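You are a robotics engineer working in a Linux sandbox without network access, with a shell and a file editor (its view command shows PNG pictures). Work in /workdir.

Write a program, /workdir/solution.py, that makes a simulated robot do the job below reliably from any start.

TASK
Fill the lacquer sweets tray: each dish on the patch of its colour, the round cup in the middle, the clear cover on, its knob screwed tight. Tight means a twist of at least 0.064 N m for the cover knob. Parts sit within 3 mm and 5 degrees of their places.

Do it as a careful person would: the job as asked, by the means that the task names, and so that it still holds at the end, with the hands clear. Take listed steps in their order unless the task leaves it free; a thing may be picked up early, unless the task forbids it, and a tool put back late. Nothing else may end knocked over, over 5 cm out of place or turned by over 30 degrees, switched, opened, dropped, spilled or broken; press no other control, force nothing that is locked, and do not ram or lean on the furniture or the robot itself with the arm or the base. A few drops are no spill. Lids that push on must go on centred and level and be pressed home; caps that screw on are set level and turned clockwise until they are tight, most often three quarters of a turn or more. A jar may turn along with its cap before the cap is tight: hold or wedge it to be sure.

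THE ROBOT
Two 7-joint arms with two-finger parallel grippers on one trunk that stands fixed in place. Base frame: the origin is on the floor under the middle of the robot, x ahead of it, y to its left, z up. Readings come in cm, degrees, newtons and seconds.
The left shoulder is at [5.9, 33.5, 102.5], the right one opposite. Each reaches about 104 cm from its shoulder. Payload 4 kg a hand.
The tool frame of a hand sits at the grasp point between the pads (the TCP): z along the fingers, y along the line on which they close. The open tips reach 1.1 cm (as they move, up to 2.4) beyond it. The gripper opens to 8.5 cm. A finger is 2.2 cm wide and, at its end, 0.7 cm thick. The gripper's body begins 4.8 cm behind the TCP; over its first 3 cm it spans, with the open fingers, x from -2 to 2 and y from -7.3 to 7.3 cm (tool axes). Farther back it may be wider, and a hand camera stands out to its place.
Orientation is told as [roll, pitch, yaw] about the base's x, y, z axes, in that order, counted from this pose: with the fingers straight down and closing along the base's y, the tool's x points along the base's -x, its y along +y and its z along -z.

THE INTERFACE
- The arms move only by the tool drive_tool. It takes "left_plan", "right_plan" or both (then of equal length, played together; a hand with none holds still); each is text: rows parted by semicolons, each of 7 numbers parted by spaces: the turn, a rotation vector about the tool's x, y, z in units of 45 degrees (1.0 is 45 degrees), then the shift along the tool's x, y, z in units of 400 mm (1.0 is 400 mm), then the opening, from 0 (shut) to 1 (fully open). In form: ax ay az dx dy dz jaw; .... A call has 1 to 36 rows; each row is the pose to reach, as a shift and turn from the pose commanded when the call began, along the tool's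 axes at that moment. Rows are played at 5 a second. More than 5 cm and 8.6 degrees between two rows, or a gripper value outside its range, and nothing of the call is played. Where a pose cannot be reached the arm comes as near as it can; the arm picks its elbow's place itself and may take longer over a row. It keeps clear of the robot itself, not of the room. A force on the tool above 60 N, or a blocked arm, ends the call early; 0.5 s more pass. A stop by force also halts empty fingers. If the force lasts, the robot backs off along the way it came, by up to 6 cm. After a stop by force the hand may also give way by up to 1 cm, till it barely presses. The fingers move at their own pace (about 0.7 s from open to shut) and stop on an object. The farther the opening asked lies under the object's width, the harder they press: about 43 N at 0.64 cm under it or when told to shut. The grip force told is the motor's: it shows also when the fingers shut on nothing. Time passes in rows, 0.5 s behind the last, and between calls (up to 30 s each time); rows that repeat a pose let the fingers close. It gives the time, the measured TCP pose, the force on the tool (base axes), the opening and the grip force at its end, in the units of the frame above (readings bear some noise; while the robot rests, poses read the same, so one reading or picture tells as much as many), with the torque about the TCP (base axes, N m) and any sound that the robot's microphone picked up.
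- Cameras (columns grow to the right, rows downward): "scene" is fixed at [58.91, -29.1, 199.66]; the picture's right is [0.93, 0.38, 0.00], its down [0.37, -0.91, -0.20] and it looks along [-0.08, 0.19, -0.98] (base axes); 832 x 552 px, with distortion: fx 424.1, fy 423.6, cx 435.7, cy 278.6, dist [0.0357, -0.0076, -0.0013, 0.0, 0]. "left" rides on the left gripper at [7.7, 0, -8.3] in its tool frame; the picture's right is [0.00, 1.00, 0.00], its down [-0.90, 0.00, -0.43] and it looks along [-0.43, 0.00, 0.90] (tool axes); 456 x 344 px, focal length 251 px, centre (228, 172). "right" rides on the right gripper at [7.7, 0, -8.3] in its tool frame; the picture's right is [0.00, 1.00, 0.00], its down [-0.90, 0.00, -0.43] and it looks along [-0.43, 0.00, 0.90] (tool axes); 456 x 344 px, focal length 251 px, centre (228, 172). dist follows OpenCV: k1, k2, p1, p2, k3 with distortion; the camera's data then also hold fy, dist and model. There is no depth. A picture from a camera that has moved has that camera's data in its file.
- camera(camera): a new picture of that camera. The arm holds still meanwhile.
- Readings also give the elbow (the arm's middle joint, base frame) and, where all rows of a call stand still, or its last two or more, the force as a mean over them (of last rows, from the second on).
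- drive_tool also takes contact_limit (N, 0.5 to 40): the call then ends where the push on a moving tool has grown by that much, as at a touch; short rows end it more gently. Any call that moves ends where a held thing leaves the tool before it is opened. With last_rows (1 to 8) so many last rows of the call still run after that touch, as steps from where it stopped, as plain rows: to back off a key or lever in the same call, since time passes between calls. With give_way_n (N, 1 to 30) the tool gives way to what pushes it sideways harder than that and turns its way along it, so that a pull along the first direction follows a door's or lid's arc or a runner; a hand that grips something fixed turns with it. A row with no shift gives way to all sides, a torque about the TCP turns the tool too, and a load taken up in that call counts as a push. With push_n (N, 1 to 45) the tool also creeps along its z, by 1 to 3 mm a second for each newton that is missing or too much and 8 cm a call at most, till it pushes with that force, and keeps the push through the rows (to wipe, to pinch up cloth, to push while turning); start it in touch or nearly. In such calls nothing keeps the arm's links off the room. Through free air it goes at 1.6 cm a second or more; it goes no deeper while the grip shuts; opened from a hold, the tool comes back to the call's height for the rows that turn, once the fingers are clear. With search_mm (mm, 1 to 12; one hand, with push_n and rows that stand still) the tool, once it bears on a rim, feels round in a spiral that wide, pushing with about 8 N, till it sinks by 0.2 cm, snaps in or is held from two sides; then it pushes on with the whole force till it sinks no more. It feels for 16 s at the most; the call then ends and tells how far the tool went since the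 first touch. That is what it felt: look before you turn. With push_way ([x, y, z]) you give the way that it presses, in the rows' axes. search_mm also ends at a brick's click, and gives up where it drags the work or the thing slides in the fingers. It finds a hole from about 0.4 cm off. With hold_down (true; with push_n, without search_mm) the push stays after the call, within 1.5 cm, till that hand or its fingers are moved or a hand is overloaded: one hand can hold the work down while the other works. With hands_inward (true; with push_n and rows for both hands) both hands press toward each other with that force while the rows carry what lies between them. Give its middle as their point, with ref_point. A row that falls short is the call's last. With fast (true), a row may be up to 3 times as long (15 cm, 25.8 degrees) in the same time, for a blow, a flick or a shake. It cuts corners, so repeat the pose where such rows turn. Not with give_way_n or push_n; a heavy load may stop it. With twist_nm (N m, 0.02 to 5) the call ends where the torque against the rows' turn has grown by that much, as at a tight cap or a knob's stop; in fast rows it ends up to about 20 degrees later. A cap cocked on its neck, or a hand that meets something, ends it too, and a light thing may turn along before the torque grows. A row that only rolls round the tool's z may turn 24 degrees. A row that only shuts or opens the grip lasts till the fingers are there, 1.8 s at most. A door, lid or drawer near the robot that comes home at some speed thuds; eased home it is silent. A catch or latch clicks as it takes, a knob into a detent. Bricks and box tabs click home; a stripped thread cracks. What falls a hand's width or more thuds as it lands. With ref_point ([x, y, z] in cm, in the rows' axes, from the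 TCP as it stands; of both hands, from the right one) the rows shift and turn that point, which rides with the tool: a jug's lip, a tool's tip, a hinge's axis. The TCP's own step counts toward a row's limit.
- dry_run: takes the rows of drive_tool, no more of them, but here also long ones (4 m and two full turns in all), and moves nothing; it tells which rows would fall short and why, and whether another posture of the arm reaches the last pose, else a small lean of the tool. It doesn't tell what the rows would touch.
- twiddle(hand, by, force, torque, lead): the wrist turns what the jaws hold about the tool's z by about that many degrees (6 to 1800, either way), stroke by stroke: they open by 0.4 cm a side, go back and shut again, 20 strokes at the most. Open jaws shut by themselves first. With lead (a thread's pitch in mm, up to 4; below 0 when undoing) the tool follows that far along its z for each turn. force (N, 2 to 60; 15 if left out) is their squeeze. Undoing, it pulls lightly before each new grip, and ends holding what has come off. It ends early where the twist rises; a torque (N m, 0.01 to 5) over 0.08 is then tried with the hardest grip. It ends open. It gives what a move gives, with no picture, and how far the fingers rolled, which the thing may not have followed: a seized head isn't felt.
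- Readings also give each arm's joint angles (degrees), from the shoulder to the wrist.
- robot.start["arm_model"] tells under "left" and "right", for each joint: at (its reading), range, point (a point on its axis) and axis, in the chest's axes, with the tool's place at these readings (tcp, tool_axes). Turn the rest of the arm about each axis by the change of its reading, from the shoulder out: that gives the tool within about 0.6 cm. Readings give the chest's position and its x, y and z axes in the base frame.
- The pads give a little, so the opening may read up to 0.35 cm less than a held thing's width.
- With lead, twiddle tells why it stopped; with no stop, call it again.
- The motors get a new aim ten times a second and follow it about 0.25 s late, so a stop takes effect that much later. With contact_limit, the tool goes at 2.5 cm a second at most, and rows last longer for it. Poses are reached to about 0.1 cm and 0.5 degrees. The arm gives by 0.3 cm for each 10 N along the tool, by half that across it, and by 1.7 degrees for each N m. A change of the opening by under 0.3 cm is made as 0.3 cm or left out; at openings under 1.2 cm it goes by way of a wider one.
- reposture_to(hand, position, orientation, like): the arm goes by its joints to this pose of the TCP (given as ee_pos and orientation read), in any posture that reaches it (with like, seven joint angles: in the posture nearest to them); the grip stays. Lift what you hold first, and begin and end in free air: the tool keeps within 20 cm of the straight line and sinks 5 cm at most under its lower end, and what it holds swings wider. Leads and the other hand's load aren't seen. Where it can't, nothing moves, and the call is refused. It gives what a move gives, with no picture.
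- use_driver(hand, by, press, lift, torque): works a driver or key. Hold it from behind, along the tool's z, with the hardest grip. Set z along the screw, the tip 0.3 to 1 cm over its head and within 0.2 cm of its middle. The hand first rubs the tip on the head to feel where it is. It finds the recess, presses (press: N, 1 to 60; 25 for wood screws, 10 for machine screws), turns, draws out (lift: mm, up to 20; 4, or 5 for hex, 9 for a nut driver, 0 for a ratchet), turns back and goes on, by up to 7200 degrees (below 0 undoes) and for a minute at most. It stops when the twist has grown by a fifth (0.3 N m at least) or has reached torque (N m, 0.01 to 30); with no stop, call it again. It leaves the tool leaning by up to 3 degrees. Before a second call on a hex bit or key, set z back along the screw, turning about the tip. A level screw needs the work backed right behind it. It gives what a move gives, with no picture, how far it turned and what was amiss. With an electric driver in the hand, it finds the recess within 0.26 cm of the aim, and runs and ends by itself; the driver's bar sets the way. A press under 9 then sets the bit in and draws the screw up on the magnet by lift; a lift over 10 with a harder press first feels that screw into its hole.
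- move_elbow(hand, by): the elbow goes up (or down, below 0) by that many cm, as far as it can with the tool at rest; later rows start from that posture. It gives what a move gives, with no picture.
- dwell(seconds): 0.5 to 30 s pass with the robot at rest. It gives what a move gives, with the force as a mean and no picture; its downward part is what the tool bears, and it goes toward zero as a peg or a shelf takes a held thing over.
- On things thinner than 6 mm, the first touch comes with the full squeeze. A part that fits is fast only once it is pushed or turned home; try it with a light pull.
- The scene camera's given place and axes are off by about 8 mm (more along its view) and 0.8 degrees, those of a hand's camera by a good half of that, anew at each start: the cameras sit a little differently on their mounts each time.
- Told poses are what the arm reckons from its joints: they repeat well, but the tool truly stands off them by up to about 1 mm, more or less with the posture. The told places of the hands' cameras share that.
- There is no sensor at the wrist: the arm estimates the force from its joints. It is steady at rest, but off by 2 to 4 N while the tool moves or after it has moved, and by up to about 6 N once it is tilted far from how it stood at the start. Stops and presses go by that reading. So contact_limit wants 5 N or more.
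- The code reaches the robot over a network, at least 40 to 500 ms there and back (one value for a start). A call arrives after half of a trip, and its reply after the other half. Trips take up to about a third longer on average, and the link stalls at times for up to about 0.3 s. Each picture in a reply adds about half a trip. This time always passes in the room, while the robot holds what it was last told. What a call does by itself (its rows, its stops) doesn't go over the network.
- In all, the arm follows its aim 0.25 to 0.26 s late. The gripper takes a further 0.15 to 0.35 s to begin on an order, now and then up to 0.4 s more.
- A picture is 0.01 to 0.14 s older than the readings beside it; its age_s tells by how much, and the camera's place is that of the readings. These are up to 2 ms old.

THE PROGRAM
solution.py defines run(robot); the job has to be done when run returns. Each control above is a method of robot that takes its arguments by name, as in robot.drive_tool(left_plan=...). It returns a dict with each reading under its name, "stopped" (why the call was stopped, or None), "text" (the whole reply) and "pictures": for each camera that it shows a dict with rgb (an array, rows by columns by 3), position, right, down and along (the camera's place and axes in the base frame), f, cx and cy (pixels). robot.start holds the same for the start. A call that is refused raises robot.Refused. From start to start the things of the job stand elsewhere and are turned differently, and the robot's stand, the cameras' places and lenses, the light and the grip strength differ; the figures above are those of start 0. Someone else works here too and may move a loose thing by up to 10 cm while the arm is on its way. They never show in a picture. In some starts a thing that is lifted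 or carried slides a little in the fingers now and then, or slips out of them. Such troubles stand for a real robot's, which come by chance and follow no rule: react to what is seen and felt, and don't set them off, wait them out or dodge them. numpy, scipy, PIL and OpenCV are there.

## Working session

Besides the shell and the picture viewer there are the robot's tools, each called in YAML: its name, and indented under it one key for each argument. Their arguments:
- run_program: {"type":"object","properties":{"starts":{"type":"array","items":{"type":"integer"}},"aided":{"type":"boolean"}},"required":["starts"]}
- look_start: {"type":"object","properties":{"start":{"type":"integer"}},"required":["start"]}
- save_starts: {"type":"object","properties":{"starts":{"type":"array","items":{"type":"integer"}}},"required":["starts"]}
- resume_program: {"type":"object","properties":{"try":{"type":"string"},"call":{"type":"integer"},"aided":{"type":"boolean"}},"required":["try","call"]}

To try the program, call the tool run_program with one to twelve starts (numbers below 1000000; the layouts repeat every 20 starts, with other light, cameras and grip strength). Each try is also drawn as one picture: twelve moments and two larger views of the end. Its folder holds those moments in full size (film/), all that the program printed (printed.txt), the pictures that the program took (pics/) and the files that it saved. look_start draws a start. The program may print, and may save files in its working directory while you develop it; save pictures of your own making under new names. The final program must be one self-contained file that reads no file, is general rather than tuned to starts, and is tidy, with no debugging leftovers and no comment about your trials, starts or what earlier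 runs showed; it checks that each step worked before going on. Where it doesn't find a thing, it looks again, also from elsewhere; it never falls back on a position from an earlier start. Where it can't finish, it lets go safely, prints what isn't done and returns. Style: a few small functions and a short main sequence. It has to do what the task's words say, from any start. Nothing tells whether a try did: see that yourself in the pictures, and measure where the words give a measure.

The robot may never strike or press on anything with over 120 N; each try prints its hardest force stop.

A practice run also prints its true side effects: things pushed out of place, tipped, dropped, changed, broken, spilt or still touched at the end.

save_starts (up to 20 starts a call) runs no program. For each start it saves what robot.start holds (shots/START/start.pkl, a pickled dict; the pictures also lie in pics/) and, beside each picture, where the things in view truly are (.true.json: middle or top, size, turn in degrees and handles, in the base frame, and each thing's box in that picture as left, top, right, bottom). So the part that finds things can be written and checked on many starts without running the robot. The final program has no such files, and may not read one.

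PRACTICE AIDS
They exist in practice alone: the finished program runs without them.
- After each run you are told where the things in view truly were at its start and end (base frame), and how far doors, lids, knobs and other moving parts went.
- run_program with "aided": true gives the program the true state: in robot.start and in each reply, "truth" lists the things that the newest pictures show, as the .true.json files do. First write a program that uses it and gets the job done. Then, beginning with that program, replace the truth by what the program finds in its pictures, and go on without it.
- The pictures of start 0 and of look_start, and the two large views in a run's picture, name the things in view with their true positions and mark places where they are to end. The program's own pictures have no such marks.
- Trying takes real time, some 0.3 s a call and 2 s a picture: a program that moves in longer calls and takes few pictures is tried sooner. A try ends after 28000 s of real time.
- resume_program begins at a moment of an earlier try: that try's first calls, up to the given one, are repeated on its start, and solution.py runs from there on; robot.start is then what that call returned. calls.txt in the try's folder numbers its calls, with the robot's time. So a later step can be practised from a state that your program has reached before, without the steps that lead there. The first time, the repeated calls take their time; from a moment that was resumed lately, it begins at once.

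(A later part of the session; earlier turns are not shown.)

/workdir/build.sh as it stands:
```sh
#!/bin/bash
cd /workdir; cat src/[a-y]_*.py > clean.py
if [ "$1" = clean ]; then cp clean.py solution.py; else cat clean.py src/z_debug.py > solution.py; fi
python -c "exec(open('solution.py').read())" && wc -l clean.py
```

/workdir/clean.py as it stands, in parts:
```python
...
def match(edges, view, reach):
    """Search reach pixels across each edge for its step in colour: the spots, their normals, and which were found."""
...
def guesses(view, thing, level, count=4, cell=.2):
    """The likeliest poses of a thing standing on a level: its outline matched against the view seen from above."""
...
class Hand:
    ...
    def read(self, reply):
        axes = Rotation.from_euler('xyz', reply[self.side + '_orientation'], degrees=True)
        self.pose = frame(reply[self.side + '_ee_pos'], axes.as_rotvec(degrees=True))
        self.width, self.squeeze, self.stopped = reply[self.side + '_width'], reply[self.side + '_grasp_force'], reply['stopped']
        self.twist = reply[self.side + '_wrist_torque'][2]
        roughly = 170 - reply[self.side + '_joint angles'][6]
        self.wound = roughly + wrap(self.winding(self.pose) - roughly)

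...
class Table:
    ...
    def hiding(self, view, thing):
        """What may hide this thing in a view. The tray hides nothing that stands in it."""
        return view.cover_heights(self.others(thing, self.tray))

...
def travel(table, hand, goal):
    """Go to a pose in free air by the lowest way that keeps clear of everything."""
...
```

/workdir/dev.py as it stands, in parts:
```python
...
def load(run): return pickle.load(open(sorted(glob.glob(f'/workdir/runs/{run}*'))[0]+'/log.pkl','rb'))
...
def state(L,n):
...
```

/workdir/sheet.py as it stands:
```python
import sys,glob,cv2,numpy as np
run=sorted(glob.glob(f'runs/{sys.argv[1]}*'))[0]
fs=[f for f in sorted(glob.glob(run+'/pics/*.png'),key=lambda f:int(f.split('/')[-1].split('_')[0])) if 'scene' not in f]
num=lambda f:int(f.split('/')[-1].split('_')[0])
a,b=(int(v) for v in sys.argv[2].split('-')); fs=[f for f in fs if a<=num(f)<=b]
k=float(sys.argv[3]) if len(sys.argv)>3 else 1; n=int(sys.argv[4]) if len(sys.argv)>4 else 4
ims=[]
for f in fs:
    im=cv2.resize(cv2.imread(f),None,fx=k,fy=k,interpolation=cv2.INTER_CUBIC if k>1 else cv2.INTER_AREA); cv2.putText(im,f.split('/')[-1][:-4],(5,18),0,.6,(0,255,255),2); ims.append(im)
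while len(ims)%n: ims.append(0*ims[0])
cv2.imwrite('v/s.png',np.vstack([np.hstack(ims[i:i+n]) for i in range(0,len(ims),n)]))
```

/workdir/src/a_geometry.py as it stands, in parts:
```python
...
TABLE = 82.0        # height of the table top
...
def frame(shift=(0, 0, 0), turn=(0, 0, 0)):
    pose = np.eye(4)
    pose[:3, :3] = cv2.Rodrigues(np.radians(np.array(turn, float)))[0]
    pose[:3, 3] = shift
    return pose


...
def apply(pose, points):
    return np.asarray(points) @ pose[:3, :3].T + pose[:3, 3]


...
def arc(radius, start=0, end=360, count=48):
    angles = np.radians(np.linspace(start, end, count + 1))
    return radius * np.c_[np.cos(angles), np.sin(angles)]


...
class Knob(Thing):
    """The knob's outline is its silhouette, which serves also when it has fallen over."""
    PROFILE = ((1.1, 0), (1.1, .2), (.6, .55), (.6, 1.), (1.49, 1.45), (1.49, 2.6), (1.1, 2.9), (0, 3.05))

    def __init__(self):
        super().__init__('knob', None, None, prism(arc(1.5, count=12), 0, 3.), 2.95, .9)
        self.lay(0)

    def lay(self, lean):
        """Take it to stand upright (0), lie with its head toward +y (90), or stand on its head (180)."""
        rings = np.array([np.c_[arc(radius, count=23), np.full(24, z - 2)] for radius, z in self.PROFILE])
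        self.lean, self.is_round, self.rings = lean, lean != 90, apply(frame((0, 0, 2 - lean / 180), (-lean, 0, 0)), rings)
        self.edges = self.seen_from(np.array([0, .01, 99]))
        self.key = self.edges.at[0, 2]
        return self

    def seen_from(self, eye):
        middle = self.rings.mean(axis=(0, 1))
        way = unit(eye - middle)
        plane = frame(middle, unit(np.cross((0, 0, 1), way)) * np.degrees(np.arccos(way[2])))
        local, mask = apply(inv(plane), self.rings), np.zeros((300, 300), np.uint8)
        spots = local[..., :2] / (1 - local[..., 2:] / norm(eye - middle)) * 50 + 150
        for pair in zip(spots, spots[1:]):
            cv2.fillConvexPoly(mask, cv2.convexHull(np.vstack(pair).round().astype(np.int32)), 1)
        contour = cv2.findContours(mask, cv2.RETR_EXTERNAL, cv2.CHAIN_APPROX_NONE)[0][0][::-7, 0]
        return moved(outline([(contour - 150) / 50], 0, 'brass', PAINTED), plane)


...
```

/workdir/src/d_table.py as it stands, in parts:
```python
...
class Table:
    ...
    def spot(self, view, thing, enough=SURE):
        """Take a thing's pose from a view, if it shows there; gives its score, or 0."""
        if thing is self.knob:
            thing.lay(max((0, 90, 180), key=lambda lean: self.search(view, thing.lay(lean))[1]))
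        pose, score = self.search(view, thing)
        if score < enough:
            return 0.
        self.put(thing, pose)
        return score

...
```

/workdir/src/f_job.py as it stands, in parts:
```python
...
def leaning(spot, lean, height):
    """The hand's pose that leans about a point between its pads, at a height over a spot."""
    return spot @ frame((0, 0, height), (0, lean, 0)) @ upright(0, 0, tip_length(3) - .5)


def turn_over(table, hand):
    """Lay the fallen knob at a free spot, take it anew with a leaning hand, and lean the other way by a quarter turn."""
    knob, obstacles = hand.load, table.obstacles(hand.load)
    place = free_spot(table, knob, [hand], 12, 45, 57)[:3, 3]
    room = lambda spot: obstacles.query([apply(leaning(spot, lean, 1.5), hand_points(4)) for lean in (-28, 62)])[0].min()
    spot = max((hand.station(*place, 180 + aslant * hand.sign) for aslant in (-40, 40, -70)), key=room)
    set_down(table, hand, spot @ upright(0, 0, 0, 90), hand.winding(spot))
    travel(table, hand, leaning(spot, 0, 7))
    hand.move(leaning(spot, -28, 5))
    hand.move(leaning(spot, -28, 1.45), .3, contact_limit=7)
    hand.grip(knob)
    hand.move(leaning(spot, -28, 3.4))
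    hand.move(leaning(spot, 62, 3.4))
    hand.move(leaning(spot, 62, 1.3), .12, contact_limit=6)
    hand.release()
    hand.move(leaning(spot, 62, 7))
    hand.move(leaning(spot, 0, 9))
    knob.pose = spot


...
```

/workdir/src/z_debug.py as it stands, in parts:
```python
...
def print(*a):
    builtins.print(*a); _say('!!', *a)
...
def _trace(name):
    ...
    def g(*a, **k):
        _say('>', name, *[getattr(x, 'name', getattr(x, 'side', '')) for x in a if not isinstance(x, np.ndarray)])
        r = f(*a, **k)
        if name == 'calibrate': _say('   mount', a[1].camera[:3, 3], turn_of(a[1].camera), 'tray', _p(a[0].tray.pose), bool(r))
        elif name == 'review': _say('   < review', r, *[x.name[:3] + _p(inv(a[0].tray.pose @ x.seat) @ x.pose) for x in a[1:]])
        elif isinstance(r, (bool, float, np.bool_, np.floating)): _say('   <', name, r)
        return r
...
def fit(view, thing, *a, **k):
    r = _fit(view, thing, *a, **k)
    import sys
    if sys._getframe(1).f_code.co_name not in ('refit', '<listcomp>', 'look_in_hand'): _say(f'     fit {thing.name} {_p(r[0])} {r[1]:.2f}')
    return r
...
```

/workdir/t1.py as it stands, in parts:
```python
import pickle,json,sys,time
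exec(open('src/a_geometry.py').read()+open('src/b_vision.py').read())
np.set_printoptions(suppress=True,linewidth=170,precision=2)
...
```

resume_program:
  try: "014_start24"
  call: 281

```text
start 24: the program ran to its end; ended at 1157 s after 229 calls; force stops 0; side effects: none; picture: runs/018_start24/film.png
truly, at the start (base frame, cm): lacquer sweets tray middle [60.7, 12.6, 83.0], turned -89.0 degrees; red sweets dish middle [68.0, 28.5, 83.5], turned -2.0 degrees; yellow sweets dish middle [54.4, 44.2, 83.5], turned 65.0 degrees; green sweets dish middle [69.2, -3.5, 83.5], turned 180.0 degrees; pink sweets dish middle [55.5, 29.5, 83.5], turned 33.0 degrees; blue sweets dish middle [68.8, 41.5, 83.5], turned 131.0 degrees; purple sweets dish middle [54.0, -5.1, 83.5], turned -111.0 degrees; round sweets cup middle [66.9, -12.0, 84.2], turned 136.0 degrees; clear tray cover middle [57.6, -35.0, 85.0], turned 131.0 degrees; cover knob middle [58.2, -14.7, 83.5], turned -75.0 degrees; lime middle [78.0, -37.0, 84.0], turned -80.0 degrees; pestle middle [78.0, 25.0, 90.0], turned -90.0 degrees
truly, at the end (base frame, cm): lacquer sweets tray middle [61.1, 12.6, 83.0], turned -86.0 degrees; red sweets dish middle [66.7, 12.9, 84.3], turned -87.0 degrees; yellow sweets dish middle [63.6, 17.7, 84.3], turned -26.0 degrees; green sweets dish middle [58.0, 17.2, 84.3], turned 34.0 degrees; pink sweets dish middle [55.4, 12.2, 84.3], turned 93.0 degrees; blue sweets dish middle [58.7, 7.4, 84.3], turned 154.0 degrees; purple sweets dish middle [64.3, 7.8, 84.3], turned -146.0 degrees; round sweets cup middle [61.1, 12.5, 85.0], turned 158.0 degrees; clear tray cover middle [57.6, -35.0, 85.0], turned 131.0 degrees; cover knob middle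 [66.6, -12.2, 83.4], turned -146.0 degrees; mint bunch middle [82.2, -7.0, 83.6], turned -90.0 degrees; perilla bunch middle [82.2, -13.5, 83.6], turned -90.0 degrees; sponge middle [80.0, -28.0, 83.6]; stone mortar middle [83.0, 13.0, 86.3], turned -90.0 degrees; lime middle [78.0, -37.0, 84.0], turned -80.0 degrees; sauce dish middle [94.0, 2.0, 83.2], turned -85.0 degrees
truly, parts that move: citrus press ram slides from 0 (shut) to 70 (open) mm: 0 at the start, 0 to 0 on the way, 0 at the end
the knob slipped out of the fingers
the fingers did not get round the knob
```

```bash
cd /workdir; cat runs/018_start24/debug.txt | sed -e 's/the commanded pose.*//' -e 's/stopped in row/STOP/' -e "s/(right hand)//; s/(left hand)//" | cut -c1-150 | awk '/search knob/{printf "%s:%s ", $2, $NF; last=$0; s=1; next} s{print "=> " last; s=0} /^>|!!|LOOK|STOP|hold/{print}' | grep -v "> lower\|> let_go"; rm -f v/s.png; python sheet.py 018 0-999 .6 7
```

```text
> find  knob
  2 LOOK right
knob0:0.31 knob90:0.84 knob180:0.32 knob90:0.84 =>      search knob90 (52.74,-22.38,82.00 y-116.2 t0.0) 0.84
> pick  right knob
  5 LOOK right
knob0:0.33 knob90:0.90 knob180:0.44 knob90:0.90 =>      search knob90 (52.75,-22.42,82.00 y-117.5 t0.0) 0.90
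> turn_over  right
  15 t686.7 r n18 (57.96,-11.96,85.30 y-18.1 t0.2) w41 j7 131.0 jaw 2.88 26.4 F[0.0, 0.0, 1.5] Tz 0.03 {'contact_limit': 6} STOP 18 : the force on the
> find  knob
  30 LOOK right
knob0:0.77 knob90:0.37 knob180:0.92 knob180:0.92 =>      search knob180 (57.94,-11.90,82.00 y162.4 t0.0) 0.92
> pick  right knob
  32 LOOK right
knob0:0.42 knob90:0.52 knob180:0.97 knob180:0.97 =>      search knob180 (57.99,-11.91,82.00 y162.4 t0.0) 0.97
> turn_over  right
  39 LOOK right
     hold (0.03,0.08,-3.31 y-0.2 t0.1) -> (-0.07,-0.01,-3.18 y-0.2 t0.1) [-0. -0.  0.]
  42 t749.7 r n19 (57.94,-12.03,85.32 y162.6 t0.1) w220 j7 -20.5 jaw 2.88 25.9 F[0.6, 1.3, 1.2] Tz 0.11 {'contact_limit': 6} STOP 18 : the force on th
  51 t771.3 r n18 (56.45,-11.54,84.42 y162.3 t62.0) w221 j7 -54.0 jaw 2.88 26.5 F[0.9, 0.5, -0.2] Tz -0.29 {'contact_limit': 6} STOP 18 : the force on
> pick  right knob
  56 LOOK right
knob0:0.41 knob90:0.92 knob180:0.51 knob90:0.92 =>      search knob90 (58.48,-12.06,82.00 y-107.4 t0.0) 0.92
  58 LOOK right
knob0:0.37 knob90:0.94 knob180:0.46 knob90:0.94 =>      search knob90 (58.49,-12.07,82.00 y-108.0 t0.0) 0.94
> turn_over  right
  65 LOOK right
     hold (-0.00,0.03,-3.25 y90.3 t0.1) -> (-0.09,-0.07,-3.48 y92.7 t0.1) [ 0.   -0.    2.43]
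  67 t798.0 r n20 (57.87,-12.02,88.49 y159.9 t0.1) w223 j7 -21.9 jaw 1.8 0.1 F[-0.4, 0.1, 1.4] Tz -0.07 {'contact_limit': 6} STOP 7 : the held thing l
!! the knob slipped out of the fingers
> make_safe 
> find  knob
  70 LOOK right
knob0:0.31 knob90:0.74 knob180:0.39 knob90:0.74 =>      search knob90 (62.80,-13.87,82.00 y70.8 t0.0) 0.74
  72 LOOK right
knob0:0.51 knob90:0.79 knob180:0.46 knob90:0.79 =>      search knob90 (62.81,-13.86,82.00 y69.4 t0.0) 0.79
> pick  right knob
  74 LOOK right
knob0:0.48 knob90:0.50 knob180:0.32 knob90:0.50 =>      search knob90 (62.94,-13.93,82.00 y67.2 t0.0) 0.50
> find  knob
  76 LOOK right
knob0:0.55 knob90:0.76 knob180:0.47 knob90:0.76 =>      search knob90 (62.80,-13.89,82.00 y70.3 t0.0) 0.76
  78 LOOK right
knob0:0.50 knob90:0.53 knob180:0.35 knob90:0.53 =>      search knob90 (62.93,-13.89,82.00 y69.1 t0.0) 0.53
> find  knob
  80 LOOK right
knob0:0.55 knob90:0.70 knob180:0.45 knob90:0.70 =>      search knob90 (62.80,-13.87,82.00 y70.7 t0.0) 0.70
  82 LOOK right
knob0:0.54 knob90:0.76 knob180:0.43 knob90:0.76 =>      search knob90 (62.79,-13.86,82.00 y70.1 t0.0) 0.76
  84 LOOK right
knob0:0.50 knob90:0.55 knob180:0.39 knob90:0.55 =>      search knob90 (62.94,-13.88,82.00 y68.4 t0.0) 0.55
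> find  knob
  86 LOOK right
knob0:0.55 knob90:0.71 knob180:0.47 knob90:0.71 =>      search knob90 (62.78,-13.87,82.00 y71.3 t0.0) 0.71
  88 LOOK right
knob0:0.54 knob90:0.79 knob180:0.46 knob90:0.79 =>      search knob90 (62.78,-13.83,82.00 y67.9 t0.0) 0.79
  90 LOOK right
knob0:0.48 knob90:0.47 knob180:0.44 knob0:0.48 =>      search knob0 (63.45,-14.07,82.00 y0.0 t0.0) 0.48
> find  knob
  92 LOOK right
knob0:0.50 knob90:0.68 knob180:0.50 knob90:0.68 =>      search knob90 (62.82,-13.89,82.00 y68.4 t0.0) 0.68
  94 LOOK right
knob0:0.51 knob90:0.78 knob180:0.46 knob90:0.78 =>      search knob90 (62.81,-13.86,82.00 y69.6 t0.0) 0.78
  96 LOOK right
knob0:0.44 knob90:0.55 knob180:0.36 knob90:0.55 =>      search knob90 (62.95,-13.90,82.00 y68.5 t0.0) 0.55
> find  knob
  98 LOOK right
knob0:0.55 knob90:0.63 knob180:0.50 knob90:0.63 =>      search knob90 (62.84,-13.85,82.00 y67.8 t0.0) 0.63
  100 LOOK right
knob0:0.54 knob90:0.80 knob180:0.44 knob90:0.80 =>      search knob90 (62.81,-13.84,82.00 y69.5 t0.0) 0.80
!! the fingers did not get round the knob
> make_safe 
> find  knob
  102 LOOK right
knob0:0.56 knob90:0.62 knob180:0.48 knob90:0.62 =>      search knob90 (62.83,-13.87,82.00 y68.1 t0.0) 0.62
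  104 LOOK right
knob0:0.53 knob90:0.82 knob180:0.44 knob90:0.82 =>      search knob90 (62.79,-13.85,82.00 y70.2 t0.0) 0.82
> pick  right knob
  106 LOOK right
knob0:0.48 knob90:0.55 knob180:0.36 knob90:0.55 =>      search knob90 (62.92,-13.88,82.00 y67.3 t0.0) 0.55
> find  knob
  108 LOOK right
knob0:0.58 knob90:0.66 knob180:0.47 knob90:0.66 =>      search knob90 (62.79,-13.85,82.00 y69.5 t0.0) 0.66
  110 LOOK right
knob0:0.59 knob90:0.78 knob180:0.43 knob90:0.78 =>      search knob90 (62.81,-13.84,82.00 y69.2 t0.0) 0.78
  112 LOOK right
knob0:0.50 knob90:0.51 knob180:0.35 knob90:0.51 =>      search knob90 (62.76,-13.84,82.00 y70.1 t0.0) 0.51
> find  knob
  114 LOOK right
knob0:0.55 knob90:0.70 knob180:0.45 knob90:0.70 =>      search knob90 (62.78,-13.84,82.00 y70.7 t0.0) 0.70
  116 LOOK right
knob0:0.51 knob90:0.82 knob180:0.49 knob90:0.82 =>      search knob90 (62.83,-13.87,82.00 y70.3 t0.0) 0.82
  118 LOOK right
knob0:0.47 knob90:0.57 knob180:0.42 knob90:0.57 =>      search knob90 (62.95,-13.92,82.00 y70.3 t0.0) 0.57
> turn_over  right
  126 LOOK right
     hold (-0.01,-0.02,-3.28 y-90.0 t0.3) -> (0.36,0.10,-3.71 y-84.9 t0.3) [0.   0.   5.13]
  129 t920.9 r n15 (57.68,-11.91,85.30 y-22.6 t0.4) w45 j7 130.9 jaw 2.88 26.5 F[-0.3, 0.5, 0.2] Tz 0.04 {'contact_limit': 6} STOP 15 : the force on t
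  139 t946.7 r n18 (56.44,-11.51,85.22 y162.6 t61.7) w221 j7 -50.4 jaw 2.96 26.3 F[1.2, 0.6, 0.0] Tz -0.21 {'contact_limit': 6} STOP 13 : the force on
> pick  right knob
  144 LOOK right
knob0:0.91 knob90:0.37 knob180:0.52 knob0:0.91 =>      search knob0 (58.54,-11.93,82.00 y162.4 t0.0) 0.91
> find  knob
  153 LOOK right
knob0:0.45 knob90:0.68 knob180:0.48 knob90:0.68 =>      search knob90 (54.17,-14.20,82.00 y-86.1 t0.0) 0.68
  155 LOOK right
knob0:0.42 knob90:0.51 knob180:0.50 knob90:0.51 =>      search knob90 (54.08,-14.25,82.00 y-81.3 t0.0) 0.51
  157 LOOK right
knob0:0.48 knob90:0.48 knob180:0.50 knob180:0.50 =>      search knob180 (53.82,-14.10,82.00 y0.0 t0.0) 0.50
  160 LOOK right
knob0:0.53 knob90:0.68 knob180:0.40 knob90:0.68 =>      search knob90 (54.04,-14.16,82.00 y-77.7 t0.0) 0.68
  163 LOOK left
knob0:0.27 knob90:0.23 knob180:0.24 knob0:0.27 =>      search knob0 (39.63,-2.69,82.00 y0.0 t0.0) 0.27
  165 LOOK left
knob0:0.28 knob90:0.25 knob180:0.18 knob0:0.28 =>      search knob0 (30.42,15.05,82.00 y0.0 t0.0) 0.28
  167 LOOK left
knob0:0.17 knob90:0.25 knob180:0.17 knob90:0.25 =>      search knob90 (44.37,58.04,82.00 y11.3 t0.0) 0.25
  169 LOOK left
knob0:0.20 knob90:0.25 knob180:0.18 knob90:0.25 =>      search knob90 (44.46,19.03,82.00 y-92.4 t0.0) 0.25
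  172 LOOK left
knob0:0.19 knob90:0.24 knob180:0.18 knob90:0.24 =>      search knob90 (38.70,79.66,82.00 y4.4 t0.0) 0.24
  174 LOOK left
knob0:0.41 knob90:0.75 knob180:0.61 knob90:0.75 =>      search knob90 (53.93,-14.37,82.00 y-93.1 t0.0) 0.75
> pick  right knob
  179 LOOK right
knob0:0.44 knob90:0.62 knob180:0.49 knob90:0.62 =>      search knob90 (54.29,-14.15,82.00 y-75.0 t0.0) 0.62
  181 LOOK right
knob0:0.36 knob90:0.59 knob180:0.69 knob180:0.69 =>      search knob180 (53.70,-14.25,82.00 y0.0 t0.0) 0.69
  183 LOOK right
knob0:0.42 knob90:0.66 knob180:0.61 knob90:0.66 =>      search knob90 (54.26,-14.18,82.00 y-79.3 t0.0) 0.66
  185 LOOK right
knob0:0.36 knob90:0.62 knob180:0.63 knob180:0.63 =>      search knob180 (53.71,-14.28,82.00 y-79.3 t0.0) 0.63
> turn_over  right
  192 LOOK right
     hold (-0.02,0.00,-3.26 y90.0 t0.1) -> (0.25,0.01,-3.77 y90.0 t0.1) [ 0. -0. -0.]
> pick  right knob
  209 LOOK right
knob0:0.88 knob90:0.33 knob180:0.53 knob0:0.88 =>      search knob0 (58.66,-12.15,82.00 y162.4 t0.0) 0.88
> find  knob
  218 LOOK right
knob0:0.77 knob90:0.44 knob180:0.61 knob0:0.77 =>      search knob0 (61.97,-10.76,82.00 y162.9 t0.0) 0.77
> pick  right knob
  220 LOOK right
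knob0:0.91 knob90:0.37 knob180:0.52 knob0:0.91 =>      search knob0 (61.98,-10.77,82.00 y162.9 t0.0) 0.91
> find  knob
  229 LOOK right
knob0:0.37 knob90:0.87 knob180:0.39 knob90:0.87 =>      search knob90 (66.75,-12.53,82.00 y-145.7 t0.0) 0.87
```

View /workdir/v/s.png

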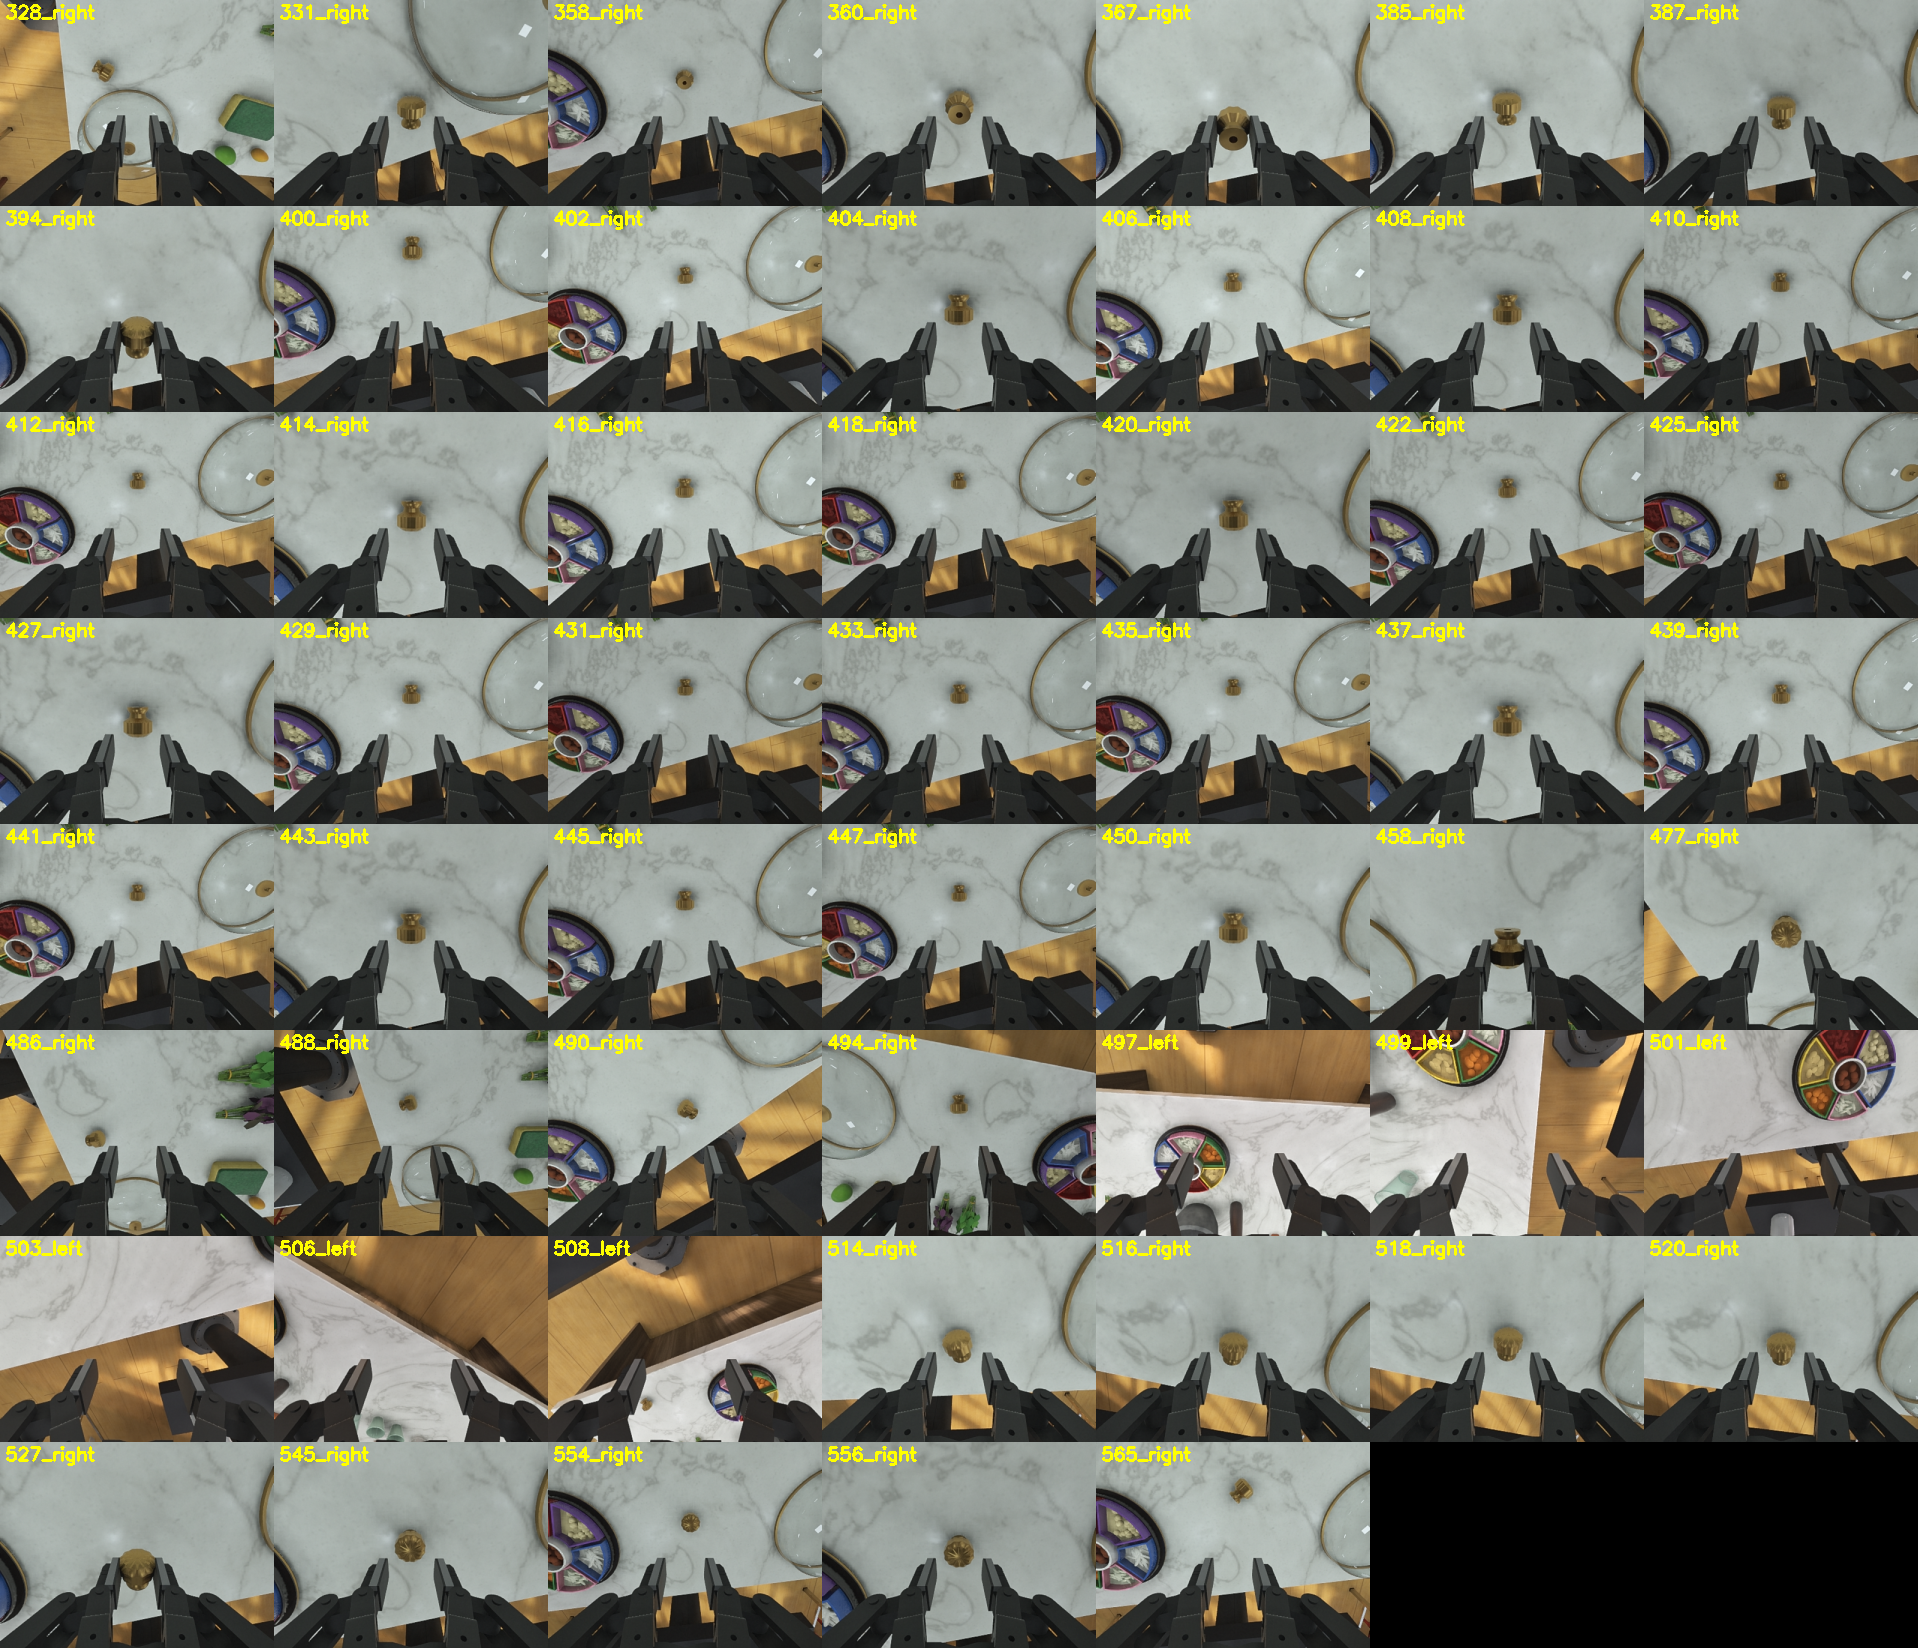

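```bash
cd /workdir && python - <<'EOF'
def sub(f, a, b):
    s=open(f).read(); assert s.count(a)==1,(f,a,s.count(a)); open(f,'w').write(s.replace(a,b))
A='src/a_geometry.py'
sub(A,'''        """Take it to stand upright (0), lie with its head toward +y (90), or stand on its head (180)."""
        rings = np.array([np.c_[arc(radius, count=23), np.full(24, z - 2)] for radius, z in self.PROFILE])
        self.lean, self.is_round, self.rings = lean, lean != 90, apply(frame((0, 0, 2 - lean / 180), (-lean, 0, 0)), rings)
''','''        """Take it to lean by this much, its head toward +y and over the origin."""
        rings = apply(frame(turn=(-lean, 0, 0)), [np.c_[arc(radius, count=23), np.full(24, z - 2)] for radius, z in self.PROFILE])
        self.lean, self.is_round, self.rings = lean, lean % 180 == 0, rings - (0, 0, rings[..., 2].min())
''')
EOF
./build.sh; cat > t18.py <<'EOF'
from dev import *
L=load('018')
for n in (5,56,70,74,78,96,126,153,155,160,179,181,192,229):
    t,v,k=state(L,n); H=t.hiding(v,t.knob); out=[]
    for lean in (60,66,70,74,78,84,90,96,110,125,140,160):
        f=Knob().lay(lean)
        r=max((fit(v,f,g,H,reach=.8) for g in guesses(v,f,TABLE)),key=lambda r:r[1],default=(None,0))
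        out.append(f'{lean}:{r[1]:.2f}')
    print(n,*out)
EOF
python t18.py
```

```text
1040 clean.py
5 60:0.54 66:0.72 70:0.76 74:0.76 78:0.80 84:0.85 90:0.92 96:0.80 110:0.50 125:0.53 140:0.60 160:0.60
56 60:0.52 66:0.68 70:0.74 74:0.80 78:0.81 84:0.89 90:0.92 96:0.78 110:0.56 125:0.57 140:0.61 160:0.63
70 60:0.54 66:0.67 70:0.79 74:0.87 78:0.83 84:0.73 90:0.74 96:0.79 110:0.55 125:0.49 140:0.52 160:0.43
74 60:0.65 66:0.63 70:0.73 74:0.70 78:0.70 84:0.63 90:0.55 96:0.51 110:0.45 125:0.45 140:0.48 160:0.40
78 60:0.61 66:0.65 70:0.75 74:0.69 78:0.73 84:0.59 90:0.51 96:0.54 110:0.46 125:0.41 140:0.52 160:0.47
96 60:0.67 66:0.70 70:0.75 74:0.73 78:0.71 84:0.57 90:0.59 96:0.47 110:0.43 125:0.40 140:0.49 160:0.41
126 60:0.28 66:0.30 70:0.30 74:0.29 78:0.28 84:0.25 90:0.29 96:0.30 110:0.28 125:0.22 140:0.35 160:0.23
153 60:0.87 66:0.92 70:0.95 74:0.97 78:0.93 84:0.78 90:0.68 96:0.51 110:0.51 125:0.60 140:0.76 160:0.70
155 60:0.78 66:0.83 70:0.90 74:0.91 78:0.93 84:0.71 90:0.51 96:0.46 110:0.87 125:0.80 140:0.68 160:0.48
160 60:0.74 66:0.90 70:0.89 74:0.87 78:0.84 84:0.84 90:0.68 96:0.57 110:0.51 125:0.54 140:0.46 160:0.45
179 60:0.76 66:0.87 70:0.93 74:0.90 78:0.90 84:0.70 90:0.62 96:0.59 110:0.35 125:0.38 140:0.54 160:0.69
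181 60:0.79 66:0.94 70:0.97 74:0.96 78:0.88 84:0.74 90:0.61 96:0.54 110:0.42 125:0.58 140:0.61 160:0.58
192 60:0.41 66:0.41 70:0.35 74:0.34 78:0.32 84:0.32 90:0.32 96:0.28 110:0.32 125:0.52 140:0.36 160:0.35
229 60:0.49 66:0.52 70:0.54 74:0.65 78:0.68 84:0.85 90:0.87 96:0.80 110:0.60 125:0.44 140:0.45 160:0.48
```

```bash
cd /workdir && python - <<'EOF'
def sub(f, a, b):
    s=open(f).read(); assert s.count(a)==1,(f,a,s.count(a)); open(f,'w').write(s.replace(a,b))
sub('src/d_table.py','max((0, 90, 180), key','max(thing.LEANS, key')
sub('src/a_geometry.py',"""(1.1, 2.9), (0, 3.05))
""","""(1.1, 2.9), (0, 3.05))
    LEANS = (0, 73, 90, 180)        # the ways in which it can rest
""")
F='src/f_job.py'
s=open(F).read()
s=s.replace("leaning(spot, 62, ","leaning(spot, end, ").replace("""    travel(table, hand, leaning(spot, 0, 7))
""","""    travel(table, hand, leaning(spot, 0, 7))
    end = min(knob.lean, 90) - 28
""")
open(F,'w').write(s)
EOF
./build.sh; cat > rep.py <<'EOF'
# short report of runs: rep.py PREFIX...
import sys,glob,re
for pre in sys.argv[1:]:
  for d in sorted(glob.glob(f'/workdir/runs/{pre}*')):
    try: T=open(d+'/debug.txt').read().split('\n')
    except Exception as e: print(d,e); continue
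    print('==',d.split('/')[-1],[l for l in T if l.startswith('cpu')])
    n=0; low=[]; seto=[]; strokes=[]; finds=[]; holds=[]; stops=[]
    for l in T:
        m=re.match(r'  (\d+) ',l)
        if m: n=int(m[1])
        if l.startswith('!!'): print('  ',n,l)
        if '< set_on' in l: seto.append(f'{float(l.split()[-1]):.2f}')
        if '< stroke' in l: strokes.append(f'{float(l.split()[-1]):.2f}')
        if l.startswith('> find'): finds.append(f'{n}:{l[8:]}')
        if '< lifts_cover False' in l or '< review False' in l: print('  ',n,l.strip()[:100])
        if 'hold (' in l:
            a=re.findall(r'\(([-\d.]+),([-\d.]+),([-\d.]+) y([-\d.]+) t([\d.]+)',l)
            a=[[float(x) for x in b] for b in a]
            if max(abs(a[0][i]-a[1][i]) for i in range(3))>.25 or abs(a[0][4]-a[1][4])>1.5 or abs(a[0][3]-a[1][3])>2.5: holds.append(f'{n}:{l.strip()[5:-1].split(" [")[0]}')
        if 'stopped' in l and 'as much as was asked' not in l and 'torque grew' not in l: stops.append(f'{n}:{l[l.index("stopped"):][:80]}')
    print('   set_on',*seto); print('   strokes',*strokes); print('   finds',finds); print('   holds',holds); print('   stops',stops)
    print('  ',[l.strip() for l in T if '< review' in l][-1:])
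EOF
```

```text
1042 clean.py
```

run_program:
  starts: [26,28,31,40,42,43]

```text
start 26: the program ran to its end; ended at 793 s after 346 calls; force stops 0; side effects: none; picture: runs/019_start26/film.png
truly, at the start (base frame, cm): lacquer sweets tray middle [62.9, 13.1, 83.0], turned 88.0 degrees; red sweets dish middle [66.6, 32.5, 83.5], turned -22.0 degrees; yellow sweets dish middle [51.7, 41.1, 83.5], turned -50.0 degrees; green sweets dish middle [68.6, -3.2, 83.5], turned 5.0 degrees; pink sweets dish middle [52.5, 30.3, 83.5], turned 168.0 degrees; blue sweets dish middle [63.6, 45.4, 83.5], turned 71.0 degrees; purple sweets dish middle [51.7, -4.9, 83.5], turned 45.0 degrees; round sweets cup middle [65.5, -15.5, 84.2], turned -90.0 degrees; clear tray cover middle [58.4, -32.3, 85.0], turned -23.0 degrees; cover knob middle [60.5, -8.8, 83.5], turned 68.0 degrees; pestle middle [78.0, 25.0, 90.0], turned -90.0 degrees
truly, at the end (base frame, cm): lacquer sweets tray middle [63.0, 13.1, 83.0], turned 88.0 degrees; red sweets dish middle [57.4, 13.3, 84.3], turned 88.0 degrees; yellow sweets dish middle [60.1, 8.4, 84.3], turned 148.0 degrees; green sweets dish middle [65.7, 8.0, 84.3], turned -152.0 degrees; pink sweets dish middle [68.8, 12.9, 84.3], turned -92.0 degrees; blue sweets dish middle [66.1, 17.9, 84.3], turned -32.0 degrees; purple sweets dish middle [60.4, 18.1, 84.3], turned 28.0 degrees; round sweets cup middle [63.0, 13.0, 85.0], turned -59.0 degrees; clear tray cover middle [63.2, 13.1, 85.8], turned 16.0 degrees; cover knob middle [63.2, 13.1, 89.6], turned 83.0 degrees
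truly, parts that move: citrus press ram slides from 0 (shut) to 70 (open) mm: 0 at the start, 0 to 0 on the way, 0 at the end
Done: the tray is filled and covered, and the knob bore a twist of 0.29 N m.

start 28: the program ran to its end; ended at 688 s after 294 calls; force stops 0; side effects: none; picture: runs/019_start28/film.png
truly, at the start (base frame, cm): lacquer sweets tray middle [44.0, 2.2, 83.0], turned -86.0 degrees; red sweets dish middle [53.9, 21.2, 83.5], turned 135.0 degrees; yellow sweets dish middle [38.0, 43.0, 83.5], turned 108.0 degrees; green sweets dish middle [54.1, -14.8, 83.5], turned -18.0 degrees; pink sweets dish middle [37.6, 19.5, 83.5], turned 49.0 degrees; blue sweets dish middle [52.4, 38.2, 83.5], turned 140.0 degrees; purple sweets dish middle [41.2, -17.4, 83.5], turned 21.0 degrees; round sweets cup middle [52.0, -25.6, 84.2], turned 54.0 degrees; clear tray cover middle [45.9, -42.6, 85.0], turned 82.0 degrees; cover knob middle [41.0, -25.2, 83.5], turned -100.0 degrees; pestle middle [63.0, 15.0, 90.0], turned -90.0 degrees; juice glass middle [65.0, 37.0, 86.0], turned -82.0 degrees; mint bunch middle [67.2, -17.0, 83.6], turned -90.0 degrees; stone mortar middle [68.0, 3.0, 86.3], turned -90.0 degrees; perilla bunch middle [67.2, -23.5, 83.6], turned -90.0 degrees; tea cup middle [63.0, 45.0, 84.1], turned -86.0 degrees
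truly, at the end (base frame, cm): lacquer sweets tray middle [44.1, 2.1, 83.0], turned -86.0 degrees; red sweets dish middle [49.8, 2.4, 84.3], turned -87.0 degrees; yellow sweets dish middle [46.6, 7.2, 84.3], turned -26.0 degrees; green sweets dish middle [41.0, 6.9, 84.3], turned 34.0 degrees; pink sweets dish middle [38.5, 1.7, 84.3], turned 94.0 degrees; blue sweets dish middle [41.6, -3.0, 84.3], turned 153.0 degrees; purple sweets dish middle [47.3, -2.6, 84.3], turned -146.0 degrees; round sweets cup middle [44.2, 2.2, 85.0], turned 87.0 degrees; clear tray cover middle [44.2, 2.1, 85.8], turned 133.0 degrees; cover knob middle [44.2, 2.1, 89.6], turned -72.0 degrees; lime middle [63.0, -47.0, 84.0], turned -80.0 degrees; tea cup middle [63.0, 45.0, 84.1], turned -86.0 degrees; tea cup middle [63.0, 52.0, 84.1], turned -98.0 degrees; juice glass middle [65.0, 37.0, 86.0], turned -82.0 degrees; sponge middle [65.0, -38.0, 83.6]; measuring cup middle [65.0, 62.0, 85.9], turned -101.0 degrees
Done: the tray is filled and covered, and the knob bore a twist of 0.21 N m.

start 31: the program ran to its end; ended at 612 s after 302 calls; force stops 0; side effects: none; picture: runs/019_start31/film.png
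truly, at the start (base frame, cm): lacquer sweets tray middle [57.4, -1.5, 83.0], turned -94.0 degrees; red sweets dish middle [58.3, 15.3, 83.5], turned -100.0 degrees; yellow sweets dish middle [47.5, 30.9, 83.5], turned -138.0 degrees; green sweets dish middle [58.4, -19.3, 83.5], turned -18.0 degrees; pink sweets dish middle [46.0, 13.8, 83.5], turned -10.0 degrees; blue sweets dish middle [68.7, 21.7, 83.5], turned -54.0 degrees; purple sweets dish middle [45.9, -19.2, 83.5], turned -98.0 degrees; round sweets cup middle [63.2, -30.4, 84.2], turned -91.0 degrees; clear tray cover middle [54.9, -49.0, 85.0], turned -37.0 degrees; cover knob middle [55.0, -29.7, 83.5], turned -147.0 degrees; pestle middle [73.0, 10.0, 90.0], turned -90.0 degrees; juice glass middle [75.0, 32.0, 86.0], turned -82.0 degrees; tea cup middle [73.0, 40.0, 84.1], turned -86.0 degrees
truly, at the end (base frame, cm): lacquer sweets tray middle [57.5, -1.4, 83.0], turned -94.0 degrees; red sweets dish middle [63.2, -1.8, 84.3], turned -94.0 degrees; yellow sweets dish middle [60.7, 3.3, 84.3], turned -34.0 degrees; green sweets dish middle [55.0, 3.7, 84.3], turned 26.0 degrees; pink sweets dish middle [51.9, -1.0, 84.3], turned 86.0 degrees; blue sweets dish middle [54.4, -6.2, 84.3], turned 146.0 degrees; purple sweets dish middle [60.0, -6.5, 84.3], turned -154.0 degrees; round sweets cup middle [57.5, -1.5, 85.0], turned -64.0 degrees; clear tray cover middle [57.6, -1.3, 85.8], turned -4.0 degrees; cover knob middle [57.6, -1.3, 89.6], turned -141.0 degrees; tea cup middle [73.0, 47.0, 84.1], turned -98.0 degrees; tea cup middle [73.0, 40.0, 84.1], turned -86.0 degrees; lime middle [73.0, -52.0, 84.0], turned -80.0 degrees; sponge middle [75.0, -43.0, 83.6]; juice glass middle [75.0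, 32.0, 86.0], turned -82.0 degrees
Trouble: the purple dish slipped out of the fingers
Done: the tray is filled and covered, and the knob bore a twist of 0.37 N m.

start 40: the program ran to its end; ended at 754 s after 318 calls; force stops 0; side effects: none; picture: runs/019_start40/film.png
truly, at the start (base frame, cm): lacquer sweets tray middle [61.5, 3.2, 83.0], turned -88.0 degrees; red sweets dish middle [67.2, 20.3, 83.5], turned -109.0 degrees; yellow sweets dish middle [55.3, 46.1, 83.5], turned 177.0 degrees; green sweets dish middle [67.9, -12.9, 83.5], turned -97.0 degrees; pink sweets dish middle [55.6, 20.3, 83.5], turned 97.0 degrees; blue sweets dish middle [68.3, 33.2, 83.5], turned -60.0 degrees; purple sweets dish middle [49.2, -13.5, 83.5], turned 92.0 degrees; round sweets cup middle [60.6, -25.5, 84.2], turned 24.0 degrees; clear tray cover middle [56.8, -44.5, 85.0], turned -140.0 degrees; cover knob middle [56.3, -16.1, 83.5], turned -126.0 degrees
truly, at the end (base frame, cm): lacquer sweets tray middle [61.6, 3.2, 83.0], turned -88.0 degrees; red sweets dish middle [67.4, 3.3, 84.3], turned -88.0 degrees; yellow sweets dish middle [64.4, 8.2, 84.3], turned -28.0 degrees; green sweets dish middle [58.7, 8.1, 84.3], turned 32.0 degrees; pink sweets dish middle [56.0, 3.0, 84.3], turned 93.0 degrees; blue sweets dish middle [59.0, -1.9, 84.3], turned 153.0 degrees; purple sweets dish middle [64.7, -1.6, 84.3], turned -147.0 degrees; round sweets cup middle [61.7, 3.1, 85.0], turned 49.0 degrees; clear tray cover middle [61.8, 3.2, 85.8], turned -99.0 degrees; cover knob middle [61.8, 3.2, 89.6], turned -122.0 degrees; lime middle [78.0, -47.0, 84.0], turned -80.0 degrees; tea cup middle [78.0, 45.0, 84.1], turned -86.0 degrees
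truly, parts that move: citrus press ram slides from 0 (shut) to 70 (open) mm: 0 at the start, 0 to 0 on the way, 0 at the end
Trouble: the fingers missed the green dish
Trouble: the yellow dish slipped out of the fingers
Done: the tray is filled and covered, and the knob bore a twist of 0.31 N m.

start 42: the program ran to its end; ended at 685 s after 307 calls; force stops 0; side effects: none; picture: runs/019_start42/film.png
truly, at the start (base frame, cm): lacquer sweets tray middle [50.5, -3.9, 83.0], turned -85.0 degrees; red sweets dish middle [58.5, 18.5, 83.5], turned 174.0 degrees; yellow sweets dish middle [42.5, 30.7, 83.5], turned -63.0 degrees; green sweets dish middle [55.1, -20.8, 83.5], turned -91.0 degrees; pink sweets dish middle [47.5, 17.9, 83.5], turned -22.0 degrees; blue sweets dish middle [56.6, 33.3, 83.5], turned 120.0 degrees; purple sweets dish middle [40.5, -22.6, 83.5], turned -137.0 degrees; round sweets cup middle [56.7, -30.6, 84.2], turned -90.0 degrees; clear tray cover middle [46.5, -46.7, 85.0], turned -74.0 degrees; cover knob middle [48.4, -23.1, 83.5], turned -1.0 degrees; pestle middle [68.0, 10.0, 90.0], turned -90.0 degrees; stone mortar middle [73.0, -2.0, 86.3], turned -90.0 degrees; mint bunch middle [72.2, -22.0, 83.6], turned -90.0 degrees; perilla bunch middle [72.2, -28.5, 83.6], turned -90.0 degrees; juice glass middle [70.0, 32.0, 86.0], turned -82.0 degrees; sponge middle [70.0, -43.0, 83.6]
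truly, at the end (base frame, cm): lacquer sweets tray middle [50.6, -3.8, 83.0], turned -85.0 degrees; red sweets dish middle [56.3, -3.4, 84.3], turned -85.0 degrees; yellow sweets dish middle [53.1, 1.3, 84.3], turned -25.0 degrees; green sweets dish middle [47.3, 0.8, 84.3], turned 35.0 degrees; pink sweets dish middle [44.9, -4.4, 84.3], turned 95.0 degrees; blue sweets dish middle [48.2, -9.0, 84.3], turned 155.0 degrees; purple sweets dish middle [53.9, -8.5, 84.3], turned -146.0 degrees; round sweets cup middle [50.7, -3.8, 85.0], turned -62.0 degrees; clear tray cover middle [50.6, -3.7, 85.8], turned -36.0 degrees; cover knob middle [50.6, -3.7, 89.6], turned -6.0 degrees; tea cup middle [68.0, 40.0, 84.1], turned -86.0 degrees; lime middle [68.0, -52.0, 84.0], turned -80.0 degrees; sponge middle [70.0, -43.0, 83.6]; juice glass middle [70.0, 32.0, 86.0], turned -82.0 degrees; kumquat middle [76.0, -52.0, 83.4], turned -93.0 degrees; perilla bunch middle [72.2, -28.5, 83.6], turned -90.0 degrees
Trouble: the green dish slipped out of the fingers
Trouble: the pink dish slipped out of the fingers
Done: the tray is filled and covered, and the knob bore a twist of 0.36 N m.

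start 43: the program ran to its end; ended at 650 s after 299 calls; force stops 0; side effects: none; picture: runs/019_start43/film.png
truly, at the start (base frame, cm): lacquer sweets tray middle [48.4, 3.2, 83.0], turned -88.0 degrees; red sweets dish middle [51.2, 20.1, 83.5], turned -106.0 degrees; yellow sweets dish middle [49.4, 41.3, 83.5], turned 156.0 degrees; green sweets dish middle [52.9, -16.5, 83.5], turned -20.0 degrees; pink sweets dish middle [38.2, 19.6, 83.5], turned 60.0 degrees; blue sweets dish middle [53.7, 30.6, 83.5], turned -25.0 degrees; purple sweets dish middle [42.1, -12.6, 83.5], turned -87.0 degrees; round sweets cup middle [33.4, -24.3, 84.2], turned 37.0 degrees; clear tray cover middle [46.0, -42.1, 85.0], turned 19.0 degrees; cover knob middle [46.6, -25.8, 83.5], turned -171.0 degrees; pestle middle [63.0, 15.0, 90.0], turned -90.0 degrees; mint bunch middle [67.3, -17.0, 83.6], turned -90.0 degrees; perilla bunch middle [67.3, -23.5, 83.6], turned -90.0 degrees; stone mortar middle [68.0, 3.0, 86.3], turned -90.0 degrees; sponge middle [65.0, -38.0, 83.6]; juice glass middle [65.0, 37.0, 86.0], turned -82.0 degrees
truly, at the end (base frame, cm): lacquer sweets tray middle [48.4, 3.2, 83.0], turned -89.0 degrees; red sweets dish middle [54.1, 3.4, 84.3], turned -89.0 degrees; yellow sweets dish middle [51.1, 8.2, 84.3], turned -28.0 degrees; green sweets dish middle [45.5, 8.1, 84.3], turned 32.0 degrees; pink sweets dish middle [42.7, 3.1, 84.3], turned 91.0 degrees; blue sweets dish middle [45.7, -1.8, 84.3], turned 151.0 degrees; purple sweets dish middle [51.3, -1.5, 84.3], turned -149.0 degrees; round sweets cup middle [48.4, 3.2, 85.0], turned 59.0 degrees; clear tray cover middle [48.5, 3.2, 85.8], turned 67.0 degrees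; cover knob middle [48.5, 3.2, 89.6], turned -69.0 degrees; lime middle [63.0, -47.0, 84.0], turned -80.0 degrees; tea cup middle [63.0, 45.0, 84.1], turned -86.0 degrees; tea cup middle [63.0, 52.0, 84.1], turned -98.0 degrees; juice glass middle [65.0, 37.0, 86.0], turned -82.0 degrees; sponge middle [65.0, -38.0, 83.6]; measuring cup middle [65.0, 62.0, 85.9], turned -101.0 degrees
truly, parts that move: citrus press ram slides from 0 (shut) to 70 (open) mm: 0 at the start, 0 to 0 on the way, 0 at the end
Done: the tray is filled and covered, and the knob bore a twist of 0.30 N m.
```

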